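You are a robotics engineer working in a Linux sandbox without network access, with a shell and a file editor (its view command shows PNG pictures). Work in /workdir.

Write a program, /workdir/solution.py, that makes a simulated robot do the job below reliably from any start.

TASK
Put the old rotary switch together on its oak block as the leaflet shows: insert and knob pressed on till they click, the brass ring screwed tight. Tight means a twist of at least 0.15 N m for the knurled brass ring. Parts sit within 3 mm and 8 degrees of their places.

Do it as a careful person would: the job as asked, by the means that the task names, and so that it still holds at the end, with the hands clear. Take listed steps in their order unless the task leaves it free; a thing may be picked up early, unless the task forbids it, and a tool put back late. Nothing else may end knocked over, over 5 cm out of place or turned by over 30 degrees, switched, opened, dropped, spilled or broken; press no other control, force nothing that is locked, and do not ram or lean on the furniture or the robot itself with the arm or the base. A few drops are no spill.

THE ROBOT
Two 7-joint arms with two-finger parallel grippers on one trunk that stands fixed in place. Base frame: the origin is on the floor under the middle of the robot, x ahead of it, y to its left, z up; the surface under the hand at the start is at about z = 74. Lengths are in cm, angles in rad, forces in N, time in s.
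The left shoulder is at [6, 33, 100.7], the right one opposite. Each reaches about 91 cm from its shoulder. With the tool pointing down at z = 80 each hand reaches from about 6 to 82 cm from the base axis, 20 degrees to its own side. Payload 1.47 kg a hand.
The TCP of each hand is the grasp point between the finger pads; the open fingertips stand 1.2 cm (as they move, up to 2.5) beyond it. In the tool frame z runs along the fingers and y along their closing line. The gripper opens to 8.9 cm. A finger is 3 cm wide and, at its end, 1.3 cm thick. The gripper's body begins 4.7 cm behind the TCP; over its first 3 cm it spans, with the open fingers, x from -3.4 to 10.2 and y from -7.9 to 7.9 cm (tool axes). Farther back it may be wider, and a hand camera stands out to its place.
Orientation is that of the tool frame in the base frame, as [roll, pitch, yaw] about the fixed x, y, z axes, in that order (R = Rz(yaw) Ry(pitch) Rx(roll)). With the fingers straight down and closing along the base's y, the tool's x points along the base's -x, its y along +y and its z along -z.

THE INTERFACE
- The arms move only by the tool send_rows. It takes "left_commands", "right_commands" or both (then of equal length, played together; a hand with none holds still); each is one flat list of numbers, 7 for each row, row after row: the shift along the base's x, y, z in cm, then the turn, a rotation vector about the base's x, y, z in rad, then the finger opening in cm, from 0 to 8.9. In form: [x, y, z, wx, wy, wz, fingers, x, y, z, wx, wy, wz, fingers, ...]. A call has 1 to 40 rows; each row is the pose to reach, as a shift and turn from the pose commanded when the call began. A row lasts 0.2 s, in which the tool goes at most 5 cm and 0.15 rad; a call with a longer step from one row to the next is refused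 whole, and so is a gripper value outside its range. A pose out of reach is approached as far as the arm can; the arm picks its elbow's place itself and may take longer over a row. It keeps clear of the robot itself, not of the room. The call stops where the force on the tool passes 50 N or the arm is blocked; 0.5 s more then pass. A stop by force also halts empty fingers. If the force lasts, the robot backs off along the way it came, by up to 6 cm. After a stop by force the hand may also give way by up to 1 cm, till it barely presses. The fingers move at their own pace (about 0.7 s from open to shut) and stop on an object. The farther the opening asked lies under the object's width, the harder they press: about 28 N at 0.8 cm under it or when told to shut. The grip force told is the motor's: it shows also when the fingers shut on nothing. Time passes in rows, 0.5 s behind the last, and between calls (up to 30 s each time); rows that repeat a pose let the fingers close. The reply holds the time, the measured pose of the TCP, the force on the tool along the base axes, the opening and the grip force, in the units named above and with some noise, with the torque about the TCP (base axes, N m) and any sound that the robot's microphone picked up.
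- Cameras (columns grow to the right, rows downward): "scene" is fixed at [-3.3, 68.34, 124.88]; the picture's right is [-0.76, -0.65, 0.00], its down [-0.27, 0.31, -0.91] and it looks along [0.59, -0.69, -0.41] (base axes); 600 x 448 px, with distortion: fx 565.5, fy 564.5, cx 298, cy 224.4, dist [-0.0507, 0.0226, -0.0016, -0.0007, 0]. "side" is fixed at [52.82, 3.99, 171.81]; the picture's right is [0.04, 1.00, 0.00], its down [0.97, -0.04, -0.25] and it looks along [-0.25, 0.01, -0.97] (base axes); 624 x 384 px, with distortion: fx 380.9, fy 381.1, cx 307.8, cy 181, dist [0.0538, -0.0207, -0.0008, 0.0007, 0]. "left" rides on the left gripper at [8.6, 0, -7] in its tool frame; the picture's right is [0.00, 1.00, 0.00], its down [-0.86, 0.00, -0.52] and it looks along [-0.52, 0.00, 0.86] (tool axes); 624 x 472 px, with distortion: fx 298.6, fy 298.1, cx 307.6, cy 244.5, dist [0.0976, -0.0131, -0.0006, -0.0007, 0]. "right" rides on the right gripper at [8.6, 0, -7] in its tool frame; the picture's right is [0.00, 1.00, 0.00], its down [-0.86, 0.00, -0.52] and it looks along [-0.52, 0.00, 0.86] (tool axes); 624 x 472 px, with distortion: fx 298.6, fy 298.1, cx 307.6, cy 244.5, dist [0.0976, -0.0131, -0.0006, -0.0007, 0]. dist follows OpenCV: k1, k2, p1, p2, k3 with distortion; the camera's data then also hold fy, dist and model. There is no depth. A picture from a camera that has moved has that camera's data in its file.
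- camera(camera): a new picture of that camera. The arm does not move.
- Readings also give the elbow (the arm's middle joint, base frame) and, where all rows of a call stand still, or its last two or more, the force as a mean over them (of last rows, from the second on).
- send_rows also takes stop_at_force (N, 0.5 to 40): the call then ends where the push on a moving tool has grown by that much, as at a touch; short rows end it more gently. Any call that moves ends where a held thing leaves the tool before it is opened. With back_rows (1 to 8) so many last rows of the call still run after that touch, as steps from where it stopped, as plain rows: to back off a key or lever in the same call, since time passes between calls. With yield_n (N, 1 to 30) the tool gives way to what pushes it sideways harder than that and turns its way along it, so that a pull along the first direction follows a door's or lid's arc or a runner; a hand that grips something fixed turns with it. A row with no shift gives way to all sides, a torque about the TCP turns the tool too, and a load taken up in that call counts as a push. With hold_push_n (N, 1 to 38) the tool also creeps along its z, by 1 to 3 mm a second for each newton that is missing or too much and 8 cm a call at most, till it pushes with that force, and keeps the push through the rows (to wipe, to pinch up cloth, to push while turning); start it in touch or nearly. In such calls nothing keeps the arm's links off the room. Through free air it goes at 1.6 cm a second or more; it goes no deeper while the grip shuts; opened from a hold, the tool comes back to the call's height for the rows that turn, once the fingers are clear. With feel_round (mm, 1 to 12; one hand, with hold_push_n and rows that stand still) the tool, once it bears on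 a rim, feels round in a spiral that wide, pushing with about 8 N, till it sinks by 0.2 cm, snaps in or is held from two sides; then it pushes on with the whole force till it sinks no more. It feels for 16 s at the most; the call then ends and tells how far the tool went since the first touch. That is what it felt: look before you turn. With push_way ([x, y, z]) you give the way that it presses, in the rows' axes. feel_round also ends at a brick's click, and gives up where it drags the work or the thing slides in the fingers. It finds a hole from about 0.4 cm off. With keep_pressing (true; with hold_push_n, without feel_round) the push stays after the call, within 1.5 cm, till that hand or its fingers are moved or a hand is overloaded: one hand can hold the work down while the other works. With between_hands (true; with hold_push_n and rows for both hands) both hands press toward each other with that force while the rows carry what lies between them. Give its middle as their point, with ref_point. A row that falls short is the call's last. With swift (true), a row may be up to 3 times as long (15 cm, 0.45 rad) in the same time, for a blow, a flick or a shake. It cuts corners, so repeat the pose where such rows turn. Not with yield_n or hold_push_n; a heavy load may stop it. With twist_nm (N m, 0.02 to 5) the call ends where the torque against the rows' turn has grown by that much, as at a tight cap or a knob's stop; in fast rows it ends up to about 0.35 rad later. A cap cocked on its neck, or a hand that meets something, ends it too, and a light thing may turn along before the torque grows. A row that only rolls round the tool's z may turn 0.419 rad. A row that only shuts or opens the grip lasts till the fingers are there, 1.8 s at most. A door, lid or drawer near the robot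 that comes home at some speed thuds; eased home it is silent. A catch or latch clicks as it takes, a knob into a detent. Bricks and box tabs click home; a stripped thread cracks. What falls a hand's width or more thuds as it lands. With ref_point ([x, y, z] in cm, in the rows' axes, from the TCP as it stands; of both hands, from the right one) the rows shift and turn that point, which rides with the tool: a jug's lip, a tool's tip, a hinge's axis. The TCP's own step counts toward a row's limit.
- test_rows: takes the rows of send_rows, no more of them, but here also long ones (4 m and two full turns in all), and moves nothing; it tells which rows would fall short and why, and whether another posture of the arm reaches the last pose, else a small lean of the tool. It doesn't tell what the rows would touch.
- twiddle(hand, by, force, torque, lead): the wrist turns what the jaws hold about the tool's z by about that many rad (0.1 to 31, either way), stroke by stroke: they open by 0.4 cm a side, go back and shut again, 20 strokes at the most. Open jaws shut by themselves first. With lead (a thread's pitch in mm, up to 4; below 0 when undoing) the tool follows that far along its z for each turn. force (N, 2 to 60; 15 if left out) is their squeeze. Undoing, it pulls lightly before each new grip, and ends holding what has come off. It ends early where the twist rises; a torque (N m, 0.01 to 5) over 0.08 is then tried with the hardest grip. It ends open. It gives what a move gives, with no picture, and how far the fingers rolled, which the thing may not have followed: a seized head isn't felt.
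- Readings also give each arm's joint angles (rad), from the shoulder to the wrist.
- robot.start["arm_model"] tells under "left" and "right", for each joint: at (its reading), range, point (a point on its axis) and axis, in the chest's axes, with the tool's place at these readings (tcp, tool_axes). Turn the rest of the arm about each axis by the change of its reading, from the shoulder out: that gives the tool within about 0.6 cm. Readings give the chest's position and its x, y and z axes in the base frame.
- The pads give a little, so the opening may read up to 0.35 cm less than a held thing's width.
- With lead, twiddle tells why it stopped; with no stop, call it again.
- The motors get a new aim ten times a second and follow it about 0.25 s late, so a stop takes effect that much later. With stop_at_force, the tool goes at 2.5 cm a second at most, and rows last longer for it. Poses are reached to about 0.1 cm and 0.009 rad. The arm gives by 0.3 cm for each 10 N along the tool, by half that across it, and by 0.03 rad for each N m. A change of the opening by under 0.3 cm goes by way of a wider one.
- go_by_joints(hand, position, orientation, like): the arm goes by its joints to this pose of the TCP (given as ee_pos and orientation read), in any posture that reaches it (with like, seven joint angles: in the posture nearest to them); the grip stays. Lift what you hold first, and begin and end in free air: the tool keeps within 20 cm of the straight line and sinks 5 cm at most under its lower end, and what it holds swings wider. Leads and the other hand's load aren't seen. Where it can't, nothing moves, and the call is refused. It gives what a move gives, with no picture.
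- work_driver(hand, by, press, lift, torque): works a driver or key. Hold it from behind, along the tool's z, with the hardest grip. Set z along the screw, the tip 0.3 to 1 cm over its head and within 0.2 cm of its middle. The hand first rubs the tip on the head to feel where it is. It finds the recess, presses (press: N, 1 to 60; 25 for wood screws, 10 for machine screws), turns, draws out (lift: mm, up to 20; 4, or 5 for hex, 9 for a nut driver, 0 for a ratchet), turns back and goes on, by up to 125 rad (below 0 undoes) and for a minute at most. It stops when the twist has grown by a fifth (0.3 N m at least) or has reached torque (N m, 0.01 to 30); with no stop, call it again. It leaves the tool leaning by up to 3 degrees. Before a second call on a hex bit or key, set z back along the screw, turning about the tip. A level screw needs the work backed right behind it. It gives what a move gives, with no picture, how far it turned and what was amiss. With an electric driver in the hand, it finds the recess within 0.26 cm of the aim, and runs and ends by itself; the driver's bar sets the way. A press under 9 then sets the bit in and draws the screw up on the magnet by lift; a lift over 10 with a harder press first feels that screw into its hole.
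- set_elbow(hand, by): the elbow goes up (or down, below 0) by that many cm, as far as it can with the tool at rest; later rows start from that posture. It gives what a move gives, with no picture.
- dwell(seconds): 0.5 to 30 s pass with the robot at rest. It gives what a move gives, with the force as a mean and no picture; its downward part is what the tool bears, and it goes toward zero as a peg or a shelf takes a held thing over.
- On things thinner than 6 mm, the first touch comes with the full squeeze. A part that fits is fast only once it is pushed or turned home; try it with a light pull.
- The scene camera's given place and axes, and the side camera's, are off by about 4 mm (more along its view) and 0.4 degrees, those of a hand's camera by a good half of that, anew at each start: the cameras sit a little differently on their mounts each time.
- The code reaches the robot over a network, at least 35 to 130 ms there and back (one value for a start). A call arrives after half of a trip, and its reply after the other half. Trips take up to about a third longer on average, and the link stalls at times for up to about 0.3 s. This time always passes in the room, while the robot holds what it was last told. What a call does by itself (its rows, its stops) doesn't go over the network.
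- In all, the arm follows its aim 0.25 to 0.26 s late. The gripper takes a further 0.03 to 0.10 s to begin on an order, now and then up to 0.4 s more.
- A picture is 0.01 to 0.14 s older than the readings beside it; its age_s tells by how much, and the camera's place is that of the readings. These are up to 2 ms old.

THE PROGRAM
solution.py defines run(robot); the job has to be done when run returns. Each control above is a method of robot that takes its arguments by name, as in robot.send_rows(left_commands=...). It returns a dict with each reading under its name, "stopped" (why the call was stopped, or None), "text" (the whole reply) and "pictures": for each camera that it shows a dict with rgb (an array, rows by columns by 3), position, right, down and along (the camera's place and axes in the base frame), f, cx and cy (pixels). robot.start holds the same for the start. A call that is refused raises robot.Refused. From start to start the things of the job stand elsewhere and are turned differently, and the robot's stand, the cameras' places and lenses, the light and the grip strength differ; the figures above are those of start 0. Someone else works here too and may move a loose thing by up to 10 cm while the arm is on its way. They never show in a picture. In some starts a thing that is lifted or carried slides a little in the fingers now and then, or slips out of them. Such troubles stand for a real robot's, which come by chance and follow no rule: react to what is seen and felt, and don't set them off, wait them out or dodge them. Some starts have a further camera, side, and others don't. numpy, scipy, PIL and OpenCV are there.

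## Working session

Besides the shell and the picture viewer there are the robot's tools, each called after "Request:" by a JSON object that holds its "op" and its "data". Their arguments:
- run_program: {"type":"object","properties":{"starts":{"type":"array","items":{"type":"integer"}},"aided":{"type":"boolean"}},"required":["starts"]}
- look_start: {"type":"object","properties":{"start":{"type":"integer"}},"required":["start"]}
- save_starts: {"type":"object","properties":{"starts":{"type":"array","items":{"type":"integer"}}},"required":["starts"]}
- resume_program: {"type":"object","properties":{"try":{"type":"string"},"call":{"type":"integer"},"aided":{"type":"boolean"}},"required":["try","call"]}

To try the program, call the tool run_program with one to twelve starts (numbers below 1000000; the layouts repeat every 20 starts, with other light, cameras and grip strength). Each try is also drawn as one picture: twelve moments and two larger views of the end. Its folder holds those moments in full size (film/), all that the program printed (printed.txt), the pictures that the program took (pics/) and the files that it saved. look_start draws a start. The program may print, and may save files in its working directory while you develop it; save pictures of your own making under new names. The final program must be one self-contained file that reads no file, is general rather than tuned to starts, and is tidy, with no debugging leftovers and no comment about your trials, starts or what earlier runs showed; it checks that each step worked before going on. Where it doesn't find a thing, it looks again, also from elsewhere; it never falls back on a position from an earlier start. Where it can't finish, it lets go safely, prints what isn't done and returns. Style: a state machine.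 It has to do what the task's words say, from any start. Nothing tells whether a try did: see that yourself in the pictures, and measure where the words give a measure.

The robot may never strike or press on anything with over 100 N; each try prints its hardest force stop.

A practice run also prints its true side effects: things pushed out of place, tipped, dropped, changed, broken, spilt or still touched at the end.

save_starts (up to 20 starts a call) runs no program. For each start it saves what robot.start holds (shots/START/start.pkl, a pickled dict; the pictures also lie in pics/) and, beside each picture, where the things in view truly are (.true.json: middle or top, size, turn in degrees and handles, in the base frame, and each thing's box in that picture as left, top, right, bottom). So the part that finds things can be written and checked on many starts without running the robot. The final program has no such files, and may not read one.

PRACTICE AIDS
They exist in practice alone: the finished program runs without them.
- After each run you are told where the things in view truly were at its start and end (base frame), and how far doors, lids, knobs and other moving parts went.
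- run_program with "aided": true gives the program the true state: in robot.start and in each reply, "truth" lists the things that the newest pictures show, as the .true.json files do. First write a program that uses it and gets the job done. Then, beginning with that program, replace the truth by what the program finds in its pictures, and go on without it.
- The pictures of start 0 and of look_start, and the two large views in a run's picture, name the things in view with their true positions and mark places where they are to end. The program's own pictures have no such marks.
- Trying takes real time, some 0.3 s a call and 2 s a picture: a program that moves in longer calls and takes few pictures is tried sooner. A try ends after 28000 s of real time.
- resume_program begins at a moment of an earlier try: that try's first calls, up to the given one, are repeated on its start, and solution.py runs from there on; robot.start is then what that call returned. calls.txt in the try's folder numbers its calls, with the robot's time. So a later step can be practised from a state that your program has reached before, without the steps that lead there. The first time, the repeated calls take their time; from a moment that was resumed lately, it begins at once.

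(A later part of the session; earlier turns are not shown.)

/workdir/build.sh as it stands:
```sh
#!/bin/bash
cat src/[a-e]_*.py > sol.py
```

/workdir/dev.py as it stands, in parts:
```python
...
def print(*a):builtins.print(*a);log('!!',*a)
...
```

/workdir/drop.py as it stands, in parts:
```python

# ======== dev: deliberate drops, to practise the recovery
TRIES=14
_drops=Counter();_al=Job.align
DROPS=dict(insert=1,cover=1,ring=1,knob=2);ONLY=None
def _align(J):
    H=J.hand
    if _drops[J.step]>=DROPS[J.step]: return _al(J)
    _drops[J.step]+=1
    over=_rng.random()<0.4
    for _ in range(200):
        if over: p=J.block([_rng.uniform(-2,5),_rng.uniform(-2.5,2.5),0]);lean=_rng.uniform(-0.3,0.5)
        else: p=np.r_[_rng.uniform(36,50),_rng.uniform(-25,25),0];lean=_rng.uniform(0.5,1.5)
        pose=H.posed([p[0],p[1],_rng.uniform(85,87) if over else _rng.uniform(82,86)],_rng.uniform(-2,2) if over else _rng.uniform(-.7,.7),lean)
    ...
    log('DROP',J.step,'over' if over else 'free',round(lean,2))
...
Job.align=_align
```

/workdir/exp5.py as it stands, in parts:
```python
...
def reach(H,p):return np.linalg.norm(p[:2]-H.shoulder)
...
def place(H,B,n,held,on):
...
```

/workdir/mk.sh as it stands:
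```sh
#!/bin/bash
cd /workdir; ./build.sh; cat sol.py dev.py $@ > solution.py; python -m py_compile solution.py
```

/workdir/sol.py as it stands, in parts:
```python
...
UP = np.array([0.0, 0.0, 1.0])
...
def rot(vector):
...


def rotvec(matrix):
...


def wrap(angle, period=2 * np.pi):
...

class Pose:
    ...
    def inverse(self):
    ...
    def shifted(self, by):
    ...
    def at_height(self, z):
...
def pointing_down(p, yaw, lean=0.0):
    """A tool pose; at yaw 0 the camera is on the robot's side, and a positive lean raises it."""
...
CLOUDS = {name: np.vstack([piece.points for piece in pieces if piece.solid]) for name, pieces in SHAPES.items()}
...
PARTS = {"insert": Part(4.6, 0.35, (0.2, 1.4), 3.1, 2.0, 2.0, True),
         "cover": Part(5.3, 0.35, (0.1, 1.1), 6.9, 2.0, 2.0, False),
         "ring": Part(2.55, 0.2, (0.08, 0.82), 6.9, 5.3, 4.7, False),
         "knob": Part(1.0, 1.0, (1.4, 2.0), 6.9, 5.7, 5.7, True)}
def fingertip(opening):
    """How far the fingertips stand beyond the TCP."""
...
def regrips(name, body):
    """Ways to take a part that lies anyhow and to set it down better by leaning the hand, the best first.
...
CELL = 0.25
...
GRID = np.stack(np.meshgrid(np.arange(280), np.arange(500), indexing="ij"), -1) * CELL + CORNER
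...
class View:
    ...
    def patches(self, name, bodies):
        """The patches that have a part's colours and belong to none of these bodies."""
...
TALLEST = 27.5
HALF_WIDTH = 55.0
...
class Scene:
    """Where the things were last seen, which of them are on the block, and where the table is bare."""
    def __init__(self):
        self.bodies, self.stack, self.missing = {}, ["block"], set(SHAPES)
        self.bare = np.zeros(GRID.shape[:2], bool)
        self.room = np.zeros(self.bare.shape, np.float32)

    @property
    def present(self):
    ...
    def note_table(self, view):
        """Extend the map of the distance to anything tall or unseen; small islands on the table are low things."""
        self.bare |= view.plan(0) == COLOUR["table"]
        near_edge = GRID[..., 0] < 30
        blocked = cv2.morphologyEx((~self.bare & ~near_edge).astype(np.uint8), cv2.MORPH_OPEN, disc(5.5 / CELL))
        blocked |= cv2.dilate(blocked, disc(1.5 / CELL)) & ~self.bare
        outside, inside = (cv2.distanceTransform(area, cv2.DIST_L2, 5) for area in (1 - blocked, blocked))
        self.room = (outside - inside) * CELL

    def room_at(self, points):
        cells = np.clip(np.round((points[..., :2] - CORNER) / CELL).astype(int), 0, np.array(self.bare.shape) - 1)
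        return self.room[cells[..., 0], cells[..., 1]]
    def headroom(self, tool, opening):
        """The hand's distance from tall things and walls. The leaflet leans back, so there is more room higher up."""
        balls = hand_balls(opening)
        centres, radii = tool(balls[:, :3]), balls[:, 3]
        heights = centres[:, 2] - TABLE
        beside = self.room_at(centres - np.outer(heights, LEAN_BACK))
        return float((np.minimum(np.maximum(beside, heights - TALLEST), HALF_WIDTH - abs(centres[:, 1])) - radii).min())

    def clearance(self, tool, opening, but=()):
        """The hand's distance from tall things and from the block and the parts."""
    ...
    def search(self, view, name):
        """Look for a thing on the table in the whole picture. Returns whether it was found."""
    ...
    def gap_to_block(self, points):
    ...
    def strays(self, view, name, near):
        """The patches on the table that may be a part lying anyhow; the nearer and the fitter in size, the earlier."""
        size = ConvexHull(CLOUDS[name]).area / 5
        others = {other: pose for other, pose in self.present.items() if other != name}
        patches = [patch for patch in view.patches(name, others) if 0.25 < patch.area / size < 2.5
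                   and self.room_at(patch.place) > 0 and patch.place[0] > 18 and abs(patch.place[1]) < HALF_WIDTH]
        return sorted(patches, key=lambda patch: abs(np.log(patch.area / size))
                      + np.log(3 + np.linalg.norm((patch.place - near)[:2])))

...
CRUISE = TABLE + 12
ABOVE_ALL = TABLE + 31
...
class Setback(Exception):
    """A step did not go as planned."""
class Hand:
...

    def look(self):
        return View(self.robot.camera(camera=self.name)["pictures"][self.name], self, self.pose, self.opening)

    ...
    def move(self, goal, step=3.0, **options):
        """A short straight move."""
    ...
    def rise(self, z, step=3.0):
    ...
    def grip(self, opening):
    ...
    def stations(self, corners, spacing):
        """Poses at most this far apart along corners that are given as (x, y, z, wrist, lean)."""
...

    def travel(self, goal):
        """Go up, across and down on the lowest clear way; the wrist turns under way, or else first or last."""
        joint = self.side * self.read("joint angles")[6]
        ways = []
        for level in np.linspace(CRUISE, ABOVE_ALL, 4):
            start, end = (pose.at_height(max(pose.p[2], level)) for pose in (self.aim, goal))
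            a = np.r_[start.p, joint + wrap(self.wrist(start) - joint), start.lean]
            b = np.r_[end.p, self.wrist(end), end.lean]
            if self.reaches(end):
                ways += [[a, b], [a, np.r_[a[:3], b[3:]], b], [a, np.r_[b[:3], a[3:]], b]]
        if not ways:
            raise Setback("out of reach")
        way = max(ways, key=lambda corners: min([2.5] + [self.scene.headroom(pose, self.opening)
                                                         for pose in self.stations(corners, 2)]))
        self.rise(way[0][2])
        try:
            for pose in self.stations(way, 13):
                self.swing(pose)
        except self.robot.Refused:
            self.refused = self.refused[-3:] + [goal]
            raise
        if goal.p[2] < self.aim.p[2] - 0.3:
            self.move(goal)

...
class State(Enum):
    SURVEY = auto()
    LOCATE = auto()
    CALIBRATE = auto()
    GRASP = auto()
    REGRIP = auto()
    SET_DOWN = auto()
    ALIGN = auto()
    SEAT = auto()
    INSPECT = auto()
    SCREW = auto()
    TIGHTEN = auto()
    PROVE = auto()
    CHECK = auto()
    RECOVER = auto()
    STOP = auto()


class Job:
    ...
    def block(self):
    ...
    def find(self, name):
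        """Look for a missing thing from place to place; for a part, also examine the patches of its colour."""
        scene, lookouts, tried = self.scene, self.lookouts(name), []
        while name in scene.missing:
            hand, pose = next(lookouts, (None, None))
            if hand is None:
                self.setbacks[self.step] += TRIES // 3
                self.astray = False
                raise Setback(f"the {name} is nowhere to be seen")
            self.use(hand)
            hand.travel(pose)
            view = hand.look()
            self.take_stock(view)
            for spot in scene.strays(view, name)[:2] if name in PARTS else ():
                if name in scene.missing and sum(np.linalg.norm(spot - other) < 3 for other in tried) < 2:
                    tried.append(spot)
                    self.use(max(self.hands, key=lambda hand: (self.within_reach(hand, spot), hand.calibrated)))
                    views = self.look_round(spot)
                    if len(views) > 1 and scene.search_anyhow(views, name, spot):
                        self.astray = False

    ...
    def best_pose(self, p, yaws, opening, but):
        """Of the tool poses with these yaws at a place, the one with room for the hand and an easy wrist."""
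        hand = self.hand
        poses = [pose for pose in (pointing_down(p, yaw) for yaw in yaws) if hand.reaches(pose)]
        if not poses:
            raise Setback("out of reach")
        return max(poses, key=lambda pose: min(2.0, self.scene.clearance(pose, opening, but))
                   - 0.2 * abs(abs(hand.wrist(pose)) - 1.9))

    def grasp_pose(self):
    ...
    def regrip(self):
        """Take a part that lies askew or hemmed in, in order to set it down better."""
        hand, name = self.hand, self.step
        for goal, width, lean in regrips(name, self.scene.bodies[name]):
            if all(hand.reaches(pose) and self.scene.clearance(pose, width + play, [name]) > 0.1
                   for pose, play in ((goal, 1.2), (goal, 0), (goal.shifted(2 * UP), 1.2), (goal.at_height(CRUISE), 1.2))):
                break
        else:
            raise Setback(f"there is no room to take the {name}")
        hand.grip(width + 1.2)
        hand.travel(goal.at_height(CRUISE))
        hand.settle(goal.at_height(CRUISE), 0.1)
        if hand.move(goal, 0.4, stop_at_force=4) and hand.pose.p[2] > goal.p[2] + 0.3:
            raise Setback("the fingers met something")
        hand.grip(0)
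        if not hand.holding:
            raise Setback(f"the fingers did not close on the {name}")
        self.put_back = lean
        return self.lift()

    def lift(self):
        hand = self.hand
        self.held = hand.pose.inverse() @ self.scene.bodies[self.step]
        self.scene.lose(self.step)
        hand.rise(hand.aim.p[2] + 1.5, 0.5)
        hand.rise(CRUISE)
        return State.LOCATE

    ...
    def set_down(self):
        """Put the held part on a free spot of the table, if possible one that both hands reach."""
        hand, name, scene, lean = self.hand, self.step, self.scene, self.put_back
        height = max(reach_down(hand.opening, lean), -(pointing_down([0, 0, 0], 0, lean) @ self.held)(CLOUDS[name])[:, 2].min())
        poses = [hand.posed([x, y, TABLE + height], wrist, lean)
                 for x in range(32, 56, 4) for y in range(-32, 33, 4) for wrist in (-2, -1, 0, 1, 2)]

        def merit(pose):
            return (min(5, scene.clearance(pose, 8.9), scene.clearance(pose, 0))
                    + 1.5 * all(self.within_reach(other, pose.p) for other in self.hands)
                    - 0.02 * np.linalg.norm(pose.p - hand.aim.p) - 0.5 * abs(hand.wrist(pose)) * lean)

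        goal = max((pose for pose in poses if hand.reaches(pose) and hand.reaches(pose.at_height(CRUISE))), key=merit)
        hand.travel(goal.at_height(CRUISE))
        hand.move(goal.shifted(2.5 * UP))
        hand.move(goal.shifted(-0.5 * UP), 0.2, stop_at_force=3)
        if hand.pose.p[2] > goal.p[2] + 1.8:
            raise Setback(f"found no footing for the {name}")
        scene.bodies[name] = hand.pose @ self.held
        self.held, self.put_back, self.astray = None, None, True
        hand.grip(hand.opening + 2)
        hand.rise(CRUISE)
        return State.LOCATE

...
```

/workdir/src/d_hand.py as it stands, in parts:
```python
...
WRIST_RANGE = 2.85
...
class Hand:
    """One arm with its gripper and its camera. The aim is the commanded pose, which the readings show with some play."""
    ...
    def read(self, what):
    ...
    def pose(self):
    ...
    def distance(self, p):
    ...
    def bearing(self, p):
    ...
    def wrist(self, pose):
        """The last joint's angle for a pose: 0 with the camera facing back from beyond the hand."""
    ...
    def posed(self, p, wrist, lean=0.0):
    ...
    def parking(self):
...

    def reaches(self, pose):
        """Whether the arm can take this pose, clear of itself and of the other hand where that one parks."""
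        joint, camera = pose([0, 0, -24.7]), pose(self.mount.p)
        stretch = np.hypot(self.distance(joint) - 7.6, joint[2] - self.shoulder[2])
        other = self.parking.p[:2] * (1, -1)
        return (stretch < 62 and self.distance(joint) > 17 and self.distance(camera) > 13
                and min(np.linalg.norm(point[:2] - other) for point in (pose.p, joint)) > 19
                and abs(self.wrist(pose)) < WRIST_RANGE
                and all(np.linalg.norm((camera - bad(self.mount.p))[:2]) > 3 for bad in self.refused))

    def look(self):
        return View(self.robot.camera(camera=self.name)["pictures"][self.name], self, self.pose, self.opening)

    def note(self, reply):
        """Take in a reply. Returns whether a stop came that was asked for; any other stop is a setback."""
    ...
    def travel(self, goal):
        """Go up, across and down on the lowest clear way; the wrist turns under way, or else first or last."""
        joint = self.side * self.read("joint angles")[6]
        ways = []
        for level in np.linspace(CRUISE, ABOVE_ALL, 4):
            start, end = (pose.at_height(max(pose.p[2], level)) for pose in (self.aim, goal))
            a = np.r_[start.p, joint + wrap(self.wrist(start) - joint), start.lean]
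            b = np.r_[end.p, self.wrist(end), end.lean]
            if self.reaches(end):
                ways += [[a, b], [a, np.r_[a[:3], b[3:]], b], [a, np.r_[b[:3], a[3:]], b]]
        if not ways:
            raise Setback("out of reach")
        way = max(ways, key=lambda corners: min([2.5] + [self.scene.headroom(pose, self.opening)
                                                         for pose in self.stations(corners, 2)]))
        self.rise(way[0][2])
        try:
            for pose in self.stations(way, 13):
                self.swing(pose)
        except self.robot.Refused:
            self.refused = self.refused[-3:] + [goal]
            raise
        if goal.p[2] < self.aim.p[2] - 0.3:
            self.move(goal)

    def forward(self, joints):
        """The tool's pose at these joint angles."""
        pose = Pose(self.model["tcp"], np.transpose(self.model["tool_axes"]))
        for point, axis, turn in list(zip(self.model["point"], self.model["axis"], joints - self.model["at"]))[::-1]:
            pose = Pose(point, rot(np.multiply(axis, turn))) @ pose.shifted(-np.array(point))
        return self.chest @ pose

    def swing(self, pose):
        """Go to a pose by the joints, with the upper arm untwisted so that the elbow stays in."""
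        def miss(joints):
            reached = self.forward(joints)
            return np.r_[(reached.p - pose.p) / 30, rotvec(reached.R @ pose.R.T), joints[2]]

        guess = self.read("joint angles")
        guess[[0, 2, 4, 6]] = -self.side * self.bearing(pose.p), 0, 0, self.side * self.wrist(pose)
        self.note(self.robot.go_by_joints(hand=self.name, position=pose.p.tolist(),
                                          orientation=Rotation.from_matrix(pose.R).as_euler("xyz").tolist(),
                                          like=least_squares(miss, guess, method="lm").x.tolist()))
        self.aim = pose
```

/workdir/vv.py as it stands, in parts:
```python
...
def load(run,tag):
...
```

View /workdir/tmp/g.png

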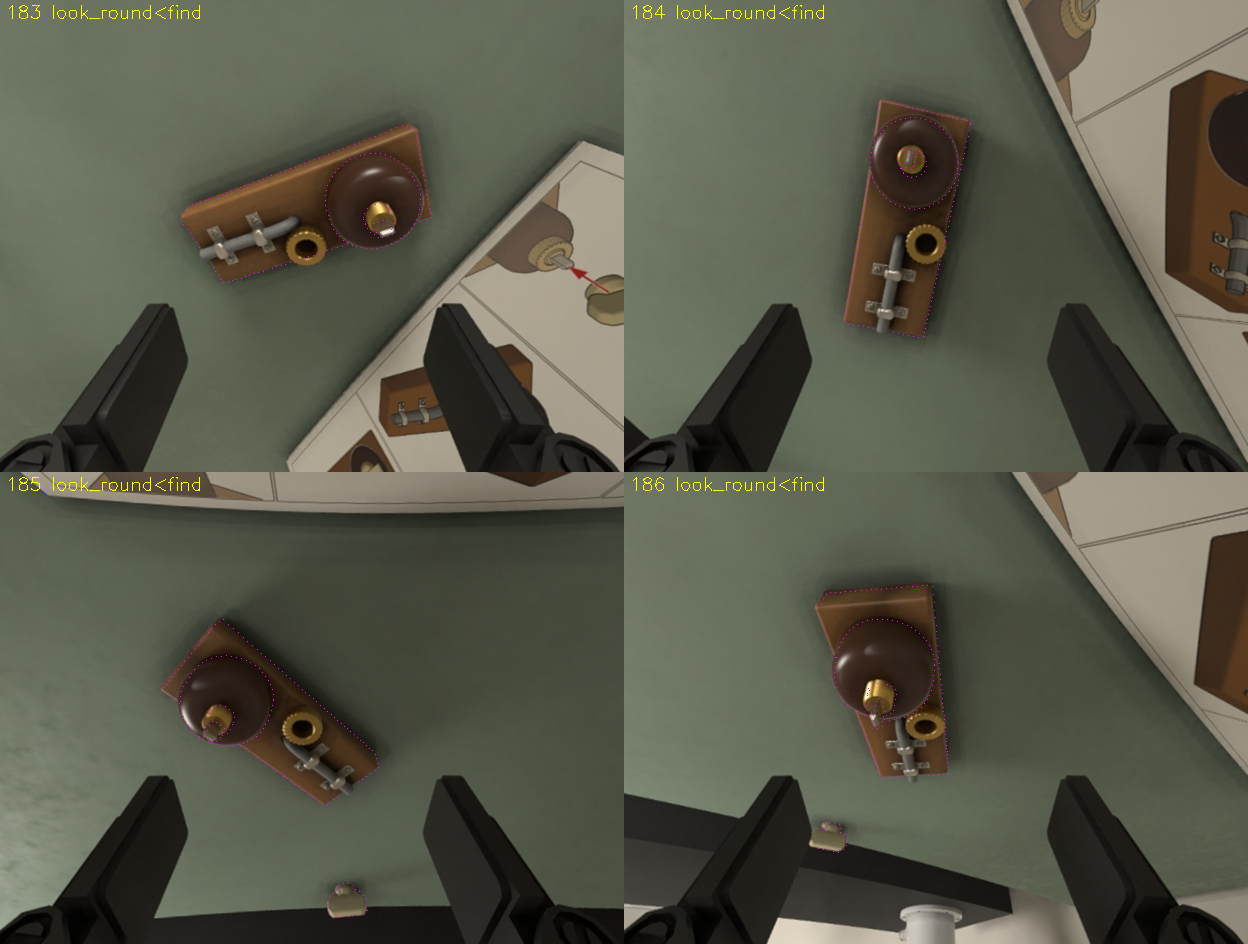

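```bash
cd /workdir && python - <<'E'
p='src/d_hand.py';s=open(p).read()
a=s.index('    def reaches(self, pose)');b=s.index('    def look(self)')
s=s[:a]+'''    def forward(self, joints):
        """The tool's pose and the elbow's place at these joint angles."""
        links = [self.chest]
        for point, axis, turn in zip(self.model["point"], self.model["axis"], joints - self.model["at"]):
            R = rot(np.multiply(axis, turn))
            links.append(links[-1] @ Pose(point - R @ point, R))
        return links[-1] @ Pose(self.model["tcp"], np.transpose(self.model["tool_axes"])), links[3](self.model["point"][3])

    def posture(self, pose):
        """Joint angles for a pose with the elbow up and, for the walls' sake, inside the shoulder; and their error."""
        def miss(joints):
            tool, elbow = self.forward(joints)
            outward = np.logaddexp(0, self.side * (elbow[1] - self.shoulder[1]) + 2)
            return np.r_[tool.p - pose.p, 30 * rotvec(tool.R @ pose.R.T), 0.1 * joints[2], 0.03 * outward]

        guess = np.array(self.model["at"])
        guess[[0, 2, 4, 6]] = -self.side * self.bearing(pose.p), 0, 0, self.side * self.wrist(pose)
        found = least_squares(miss, guess, method="lm", ftol=1e-3, max_nfev=160)
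        low, high = np.transpose(self.model["range"])
        return found.x, abs(found.fun[:6]).max() + abs(found.x - np.clip(found.x, low + 0.1, high - 0.1)).max()

    def reaches(self, pose):
        """Whether the arm can take this pose, clear of itself and of the other hand where that one parks."""
        joint, camera = pose([0, 0, -24.7]), pose(self.mount.p)
        stretch = np.hypot(self.distance(joint) - 7.6, joint[2] - self.shoulder[2])
        other = self.parking.p[:2] * (1, -1)
        return (stretch < 62 and self.distance(joint) > 17 and self.distance(camera) > 13
                and min(np.linalg.norm(point[:2] - other) for point in (pose.p, joint)) > 19
                and abs(self.wrist(pose)) < WRIST_RANGE
                and all(np.linalg.norm((camera - bad(self.mount.p))[:2]) > 3 for bad in self.refused)
                and self.posture(pose)[1] < 0.03)

'''+s[b:]
a=s.index('    def forward(self, joints):\n        """The tool\'s pose at these')
s=s[:a]+'''    def swing(self, pose):
        self.note(self.robot.go_by_joints(hand=self.name, position=pose.p.tolist(), like=self.posture(pose)[0].tolist(),
                                          orientation=Rotation.from_matrix(pose.R).as_euler("xyz").tolist()))
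        self.aim = pose
'''
s=s.replace("        except self.robot.Refused:\n            self.refused","        except (Setback, self.robot.Refused):\n            self.refused")
open(p,'w').write(s)
E
./build.sh; cat > tk.py <<'E'
import pickle,time,numpy as np,sol as M
from collections import Counter
class R: pass
r=R();r.start=pickle.load(open('shots/8/start.pkl','rb'))
S=M.Scene();H=M.Hand(r,'right',S,Counter())
np.set_printoptions(precision=2,suppress=True,linewidth=200)
print(H.forward(H.read('joint angles'))[1],H.read('elbow'))
for p,w,l in [((25.3,-22.6,90),-2.1,0),((25.7,-29.3,105),0.9,0),((22,-25.5,105),0.9,0),((26,-39,105),0,0),((45,-20,86),2,0),((27,-10,77),2,0),((27,-10,77),2.8,0),((27,-10,77),-2.8,0),((27,5,77),2,0),((30,-25,77),2,0),((55,-40,77),2,0),((55,20,77),2,0),((40,0,78),0,1.1),((40,0,78),1.5,1.1),((40,0,78),2.7,1.1),((40,0,78),2.7,-.7),((40,0,78),0,-.7),((40,-20,78),0,1.1),((40,-20,78),-1.5,1.1),((40,-20,78),1.5,1.1),((40,-20,78),2.7,1.1)]:
    q=H.posed(p,w,l);t=time.time();j,e=H.posture(q);t=time.time()-t
    print(p,w,l,j,round(e,3),H.forward(j)[1],H.reaches(q),f'{t*1000:.0f}ms')
E
python tk.py
```

```text
[  2.58 -36.8  130.  ] [  2.34 -36.84 130.08]
(25.3, -22.6, 90) -2.1 0 [-0.   -1.    0.49  2.92  0.44  1.21  1.72] 0.0 [-16.17 -30.48 120.36] True 32ms
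(25.7, -29.3, 105) 0.9 0 [-0.12 -1.01  0.17  2.53  0.14  1.61 -1.11] 0.0 [-15.81 -29.52 120.62] True 29ms
(22, -25.5, 105) 0.9 0 [-0.08 -1.14  0.25  2.56  0.23  1.71 -1.28] 0.0 [-18.31 -29.68 117.52] True 44ms
(26, -39, 105) 0 0 [-0.29 -0.96  0.    2.53  0.    1.57 -0.  ] 0.0 [-14.03 -26.92 121.83] True 33ms
(45, -20, 86) 2 0 [ 0.27 -0.03  0.06  2.41  0.    0.76 -2.  ] 0.0 [ 10.05 -31.58 130.14] True 22ms
(27, -10, 77) 2 0 [ 0.8  -0.07  0.03  2.82  0.01  0.4  -2.  ] 0.0 [  8.1  -30.61 130.28] True 30ms
(27, -10, 77) 2.8 0 [ 0.8  -0.07  0.03  2.82  0.01  0.4  -2.8 ] 0.0 [  8.1  -30.61 130.28] True 30ms
(27, -10, 77) -2.8 0 [ 0.8  -0.07  0.03  2.82  0.01  0.4   2.8 ] 0.0 [  8.1  -30.61 130.28] True 30ms
(27, 5, 77) 2 0 [ 1.07  0.25 -0.    2.38  0.    0.51 -2.  ] 0.0 [ 11.97 -22.21 127.78] True 26ms
(30, -25, 77) 2 0 [ 0.05 -0.28  0.35  3.01  0.24  0.4  -2.16] 0.0 [  2.7  -31.35 130.22] True 26ms
(55, -40, 77) 2 0 [ 0.24  0.43 -0.38  2.14  0.27  0.62 -2.19] 0.0 [ 22.66 -30.98 125.28] True 91ms
(55, 20, 77) 2 0 [ 0.82  1.27 -0.    0.59  0.    1.27 -2.  ] 0.0 [ 26.07 -11.29 104.26] False 36ms
(40, 0, 78) 0 1.1 [ 0.77  0.8  -0.    2.65 -0.   -1.4   0.  ] 0.0 [ 23.67 -15.85 117.43] True 44ms
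(40, 0, 78) 1.5 1.1 [ 0.35  0.66 -0.    1.95  1.04  1.33 -2.63] 0.0 [ 26.75 -25.31 120.61] True 31ms
(40, 0, 78) 2.7 1.1 [ 0.61  1.32 -0.    0.67  0.31  2.2  -2.82] 0.0 [ 30.33 -15.95 102.72] True 35ms
(40, 0, 78) 2.7 -0.7 [-2.21 -2.75  0.    2.24 -0.41 -1.99  0.31] 0.83 [ 15.45 -20.15  75.54] False 446ms
(40, 0, 78) 0 -0.7 [ 0.77  0.85 -0.    1.37  0.    1.63  0.  ] 0.0 [ 24.26 -15.28 116.16] True 28ms
(40, -20, 78) 0 1.1 [ 0.36  0.94 -0.    2.89 -0.   -1.79  0.  ] 0.231 [ 30.98 -23.45 113.79] False 47ms
(40, -20, 78) -1.5 1.1 [ 0.88  0.46 -0.    2.31 -0.99  1.29  2.79] 0.0 [ 17.23 -19.32 124.62] True 132ms
(40, -20, 78) 1.5 1.1 [ 0.22  0.5  -0.38  2.29  1.1   1.43 -2.86] 0.0 [ 24.24 -30.94 124.13] True 35ms
(40, -20, 78) 2.7 1.1 [ 0.2   0.83 -0.    1.6   0.25  1.79 -2.96] 0.01 [ 30.66 -28.12 116.64] True 27ms
```

```bash
cd /workdir && python - <<'E'
p='src/c_scene.py';s=open(p).read()
s=s.replace('''        self.room = np.zeros(self.bare.shape, np.float32)
''','''        self.room = np.zeros(self.bare.shape, np.float32)
        self.ends = np.array([-HALF_WIDTH, HALF_WIDTH])
''')
s=s.replace('''        self.room = (outside - inside) * CELL
''','''        self.room = (outside - inside) * CELL
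        across = GRID[0, self.bare[abs(GRID[:, 0, 0] - 45) < 13].mean(0) > 0.3, 1]
        self.ends = np.clip([across.min(initial=0) - 2, across.max(initial=0) + 2], -HALF_WIDTH, HALF_WIDTH)
''')
s=s.replace('''        return float((np.minimum(np.maximum(beside, heights - TALLEST), HALF_WIDTH - abs(centres[:, 1])) - radii).min())
''','''        walls = ((centres[:, 1:2] - self.ends) * (1, -1)).min(1)
        return float((np.minimum(np.maximum(beside, heights - TALLEST), walls) - radii).min())
''')
s=s.replace('''        patches = [patch for patch in view.patches(name, others) if 0.25 < patch.area / size < 2.5
                   and self.room_at(patch.place) > 0 and patch.place[0] > 18 and abs(patch.place[1]) < HALF_WIDTH]
''','''        patches = [patch for patch in view.patches(name, others) if 0.25 < patch.area / size < 2.5
                   and self.room_at(patch.place) > 0 and patch.place[0] > 18
                   and self.ends[0] < patch.place[1] < self.ends[1]]
''')
open(p,'w').write(s)

p='src/d_hand.py';s=open(p).read()
a=s.index('    def travel(self');b=s.index('        self.rise(way[0][2])')
s=s[:a]+'''    def travel(self, goal):
        """Go up, across and down on the lowest clear way; the wrist turns under way, or else first or last."""
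        joint = self.side * self.read("joint angles")[6]
        ways = []
        for level in np.linspace(CRUISE, ABOVE_ALL, 4):
            start, end = (pose.at_height(max(pose.p[2], level)) for pose in (self.aim, goal))
            a = np.r_[start.p, joint + wrap(self.wrist(start) - joint), start.lean]
            b = np.r_[end.p, self.wrist(end), end.lean]
            ways += [[a, b], [a, np.r_[a[:3], b[3:]], b], [a, np.r_[b[:3], a[3:]], b]]
        ways.sort(key=lambda way: -min([2.5] + [self.scene.headroom(at, self.opening) for at in self.stations(way, 2)]))
        way = next((way for way in ways if all(self.posture(at)[1] < 0.1 for at in self.stations(way, 13))), None)
        if way is None:
            raise Setback("out of reach")
'''+s[b:]
open(p,'w').write(s)

p='src/e_job.py';s=open(p).read()
s=s.replace('''            for spot in scene.strays(view, name)[:2] if name in PARTS else ():
''','''            patches = scene.strays(view, name, scene.bodies.get(name, pose).p) if name in PARTS else []
            for spot in (patch.place for patch in patches[:2]):
''')
s=s.replace('''        poses = [pose for pose in (pointing_down(p, yaw) for yaw in yaws) if hand.reaches(pose)]
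        if not poses:
            raise Setback("out of reach")
        return max(poses, key=lambda pose: min(2.0, self.scene.clearance(pose, opening, but))
                   - 0.2 * abs(abs(hand.wrist(pose)) - 1.9))
''','''        return hand.choose([pointing_down(p, yaw) for yaw in yaws],
                           lambda pose: min(2.0, self.scene.clearance(pose, opening, but))
                           - 0.2 * abs(abs(hand.wrist(pose)) - 1.9))
''')
a=s.index("        def merit(pose):");b=s.index("        hand.travel(goal.at_height(CRUISE))\n        hand.move(goal.shifted(2.5")
s=s[:a]+'''        goal = hand.choose(poses, lambda pose: min(5, scene.clearance(pose, 8.9), scene.clearance(pose, 0))
                           - 0.3 * max(0, abs(pose.p[1]) - 12) - 0.02 * np.linalg.norm(pose.p - hand.aim.p)
                           - 0.3 * abs(abs(hand.wrist(pose)) - 1) * abs(lean))
'''+s[b:]
s=s.replace("for wrist in (-2, -1, 0, 1, 2)]\n\n","for wrist in (-2, -1, 0, 1, 2)]\n")
s=s.replace('''"""Put the held part on a free spot of the table, if possible one that both hands reach."""''','''"""Put the held part on a free spot of the table, if possible in the middle where both hands reach."""''')
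a=s.index("        for goal, width, lean in regrips(");b=s.index("        hand.grip(width + 1.2)\n")
s=s[:a]+'''        for goal, width, lean in regrips(name, self.scene.bodies[name]):
            stages = ((goal, 1.2), (goal, 0), (goal.shifted(2 * UP), 1.2), (goal.at_height(CRUISE), 1.2))
            if all(self.scene.clearance(pose, width + play, [name]) > 0.1 for pose, play in stages) \\
                    and hand.reaches(goal) and hand.reaches(goal.at_height(CRUISE)):
                break
        else:
            return State.DRAG
'''+s[b:]
s=s.replace('''    def lift(self):
''','''    def drag(self):
        """Pull a part that cannot be taken away from the block, with the shut fingers on its top."""
        hand, name = self.hand, self.step
        cloud = self.scene.bodies[name](CLOUDS[name])
        away = self.block.R[:, 1] * np.sign(self.block.inverse()(cloud.mean(0))[1])
        top = np.r_[cloud.mean(0)[:2], cloud[:, 2].max() + fingertip(0)]
        goal = self.best_pose(top + 0.9 * away, self.block.yaw + np.arange(0, 2 * np.pi, np.pi / 4), 0, [name])
        if self.scene.gap_to_block(cloud) < 3 and self.scene.clearance(goal, 0, [name]) > -0.1:
            hand.grip(0)
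            hand.travel(goal.at_height(CRUISE))
            if hand.move(goal.shifted(-0.7 * UP), 0.2, stop_at_force=3):
                hand.move(hand.aim.shifted(4 * away), 0.3)
        raise Setback(f"there was no room to take the {name}")

    def lift(self):
''')
s=s.replace("    REGRIP = auto()\n","    REGRIP = auto()\n    DRAG = auto()\n")
open(p,'w').write(s)
p='src/d_hand.py';s=open(p).read()
s=s.replace('''    def look(self):''','''    def choose(self, poses, merit):
        """The pose of most merit among those that the arm reaches, also from above."""
        for pose in sorted(poses, key=merit, reverse=True):
            if self.reaches(pose) and self.reaches(pose.at_height(max(pose.p[2], CRUISE + 2))):
                return pose
        raise Setback("out of reach")

    def look(self):''')
open(p,'w').write(s)
E
./build.sh; python -m pyflakes sol.py; awk 'length>120{print FILENAME":"FNR": "length}' src/*.py; grep -n -B8 -A8 -m1 'not between the fingers' runs/033_start1/log.txt | cut -c1-220;  grep -n -B8 -A3 -m1 'out of reach' runs/033_start1/log.txt | cut -c1-220
```

```text
src/b_vision.py:252: 124
src/d_hand.py:16: 121
src/d_hand.py:84: 123
src/e_job.py:209: 121
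src/e_job.py:301: 128
41-  [35] r swing<travel [40.89, 3.77, 87.35] y-48 F[0.0, 0.1, 0.4] Tz0.01 o6.58 g0 E[15, -24, 128] j-1.4 block=[38.74, -1.92, 74.0]/-29/0 insert=[38.7, 8.3, 74.0]/-94/0 
42-  [38] r swing<travel [38.96, 8.14, 87.98] y30 F[-0.6, -0.7, 0.1] Tz0.01 o6.58 g0 E[15, -23, 127] j-2.8 block=[38.74, -1.92, 74.0]/-29/0 insert=[38.7, 8.3, 74.0]/-94/0 
43-  LOOK v008 sight<grasp
44-  SEE follow insert True [0.96] <[38.77, 8.29, 74.0] 85.6>  err=[0.07, -0.01, -0.0]/-0
45-  [40] r move<grasp [38.71, 8.25, 83.12] y30 F[0.8, -0.5, 0.3] Tz-0.02 o6.58 g0 E[16, -21, 126] j-2.7 block=[38.74, -1.92, 74.0]/-29/0 insert=[33.1, 7.9, 74.0]/-92/0 
46-  [43] r move<grasp [38.72, 8.34, 76.62] y30 F[-0.9, 0.3, -0.6] Tz-0.01 o6.58 g0 E[18, -19, 124] j-2.7 block=[38.74, -1.92, 74.0]/-29/0 insert=[33.1, 7.9, 74.0]/-92/0 inhand=[5.1, 2.41, 2.61] 
47-  LOOK v009 grasp<<module>
48-  SEE follow insert False [0.0]  
49:!! insert: the insert is not between the fingers
50-== RECOVER insert clicks 0 turns 0.00
51-  [45] r grip<back_off [38.72, 8.34, 76.63] y30 F[0.3, 0.1, -0.2] Tz0.01 o8.09 g0 E[18, -19, 124] j-2.7 block=[38.74, -1.92, 74.0]/-29/0 insert=[33.1, 7.9, 74.0]/-92/0 inhand=[5.1, 2.41, 2.62] 
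52-  [46] r move<rise [38.76, 8.33, 87.08] y30 F[-0.7, 0.6, -0.2] Tz-0.01 o8.09 g0 E[15, -23, 127] j-2.7 block=[38.74, -1.92, 74.0]/-29/0 insert=[33.1, 7.9, 74.0]/-92/0 
53-== LOCATE insert clicks 0 turns 0.00
54-  [48] r swing<travel [31.82, 6.54, 95.73] y22 F[-0.7, 0.4, 0.7] Tz0.01 o8.09 g0 E[9, -28, 130] j-2.5 block=[38.74, -1.92, 74.0]/-29/0 insert=[33.1, 7.9, 74.0]/-92/0 
55-  [49] r swing<travel [24.83, 4.82, 104.47] y15 F[0.2, 0.1, 0.3] Tz-0.01 o8.09 g0 E[6, -33, 130] j-2.3 block=[38.74, -1.92, 74.0]/-29/0 insert=[33.1, 7.9, 74.0]/-92/0 
56-  LOOK v010 find<locate
57-  [50] r grip<look_round [24.88, 4.82, 104.44] y15 F[0.9, 0.8, 0.5] Tz-0.01 o8.9 g0 E[6, -33, 131] j-2.3 block=[38.74, -1.92, 74.0]/-29/0 insert=[33.1, 7.9, 74.0]/-92/0 
532-  [556] r swing<travel [54.91, -7.59, 93.48] y100 F[0.3, -0.3, -0.1] Tz-0.02 o8.9 g0 E[18, -27, 127] j1.9 block=[38.74, -1.92, 74.0]/-29/0 insert=[33.1, 7.9, 74.0]/-92/0 
533-  [557] r swing<travel [51.48, 2.43, 89.87] y93 F[-0.7, 0.7, 0.7] Tz-0.02 o8.9 g0 E[19, -23, 125] j2.2 block=[38.74, -1.92, 74.0]/-29/0 insert=[33.1, 7.9, 74.0]/-92/0 
534-  [558] r swing<travel [48.05, 12.45, 86.28] y85 F[-0.5, 0.8, 0.4] Tz-0.02 o8.9 g0 E[20, -18, 122] j2.5 block=[38.74, -1.92, 74.0]/-29/0 insert=[33.1, 7.9, 74.0]/-92/0 
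535-  LOOK v103 look_round<find
536-  [560] r swing<travel [47.22, 15.46, 86.43] y143 F[0.8, 1.5, -0.3] Tz0.03 o8.9 g0 E[19, -14, 120] j1.8 block=[38.74, -1.92, 74.0]/-29/0 insert=[33.1, 7.9, 74.0]/-92/0 
537-  LOOK v104 look_round<find
538-  [563] r swing<travel [50.82, 15.32, 86.35] y-160 F[0.3, 0.2, -0.4] Tz0.01 o8.9 g0 E[22, -16, 118] j0.5 block=[38.74, -1.92, 74.0]/-29/0 insert=[33.1, 7.9, 74.0]/-92/0 
539-  LOOK v105 look_round<find
540:!! insert: out of reach
541-== RECOVER insert clicks 0 turns 0.00
542-  [565] r grip<back_off [50.83, 15.37, 86.33] y-160 F[0.6, -0.3, 0.5] Tz0.0 o8.9 g0 E[22, -16, 118] j0.5 block=[38.74, -1.92, 74.0]/-29/0 insert=[33.1, 7.9, 74.0]/-92/0 
543-  [566] r move<rise [50.78, 15.34, 87.03] y-160 F[0.3, 0.8, 0.1] Tz-0.02 o8.9 g0 E[22, -16, 119] j0.5 block=[38.74, -1.92, 74.0]/-29/0 insert=[33.1, 7.9, 74.0]/-92/0 
python3.13: No module named pyflakes
```

```bash
cd /workdir && sed -i 's/self.setbacks\[self.step\] += TRIES \/\/ 3/self.setbacks[self.step] += TRIES \/\/ 2/' src/e_job.py && ./mk.sh drop.py && cat > lint.py <<'E'
import ast,sys,builtins,re
src=open('sol.py').read();t=ast.parse(src)
defs={n.name for n in ast.walk(t) if isinstance(n,(ast.FunctionDef,ast.ClassDef))}
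for d in defs:
    if len(re.findall(r'\b'+d+r'\b',src))<2 and not d.startswith('__') and not re.search(r'\b'+d.upper()+r'\b',src):print('unused',d)
stores={n.id for n in ast.walk(t) if isinstance(n,ast.Name) and isinstance(n.ctx,ast.Store)}|{a.arg for n in ast.walk(t) if isinstance(n,ast.arguments) for a in n.args+([n.kwarg] if n.kwarg else [])}|defs|set(dir(builtins))|{(a.asname or a.name) for n in ast.walk(t) if isinstance(n,(ast.Import,ast.ImportFrom)) for a in n.names}|{n.name for n in ast.walk(t) if isinstance(n,ast.ExceptHandler)}
loads={n.id for n in ast.walk(t) if isinstance(n,ast.Name) and isinstance(n.ctx,ast.Load)}
print('undefined',loads-stores);print('never read',{s for s in stores-loads-set(dir(builtins))-defs if not s.isupper() or not re.search(r'\.'+s,src)})
E
python lint.py
```

```text
undefined set()
Traceback (most recent call last):
  File "/workdir/lint.py", line 8, in <module>
    print('undefined',loads-stores);print('never read',{s for s in stores-loads-set(dir(builtins))-defs if not s.isupper() or not re.search(r'\.'+s,src)})
                                                                                                               ^^^^^^^^^
AttributeError: 'NoneType' object has no attribute 'isupper'
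```

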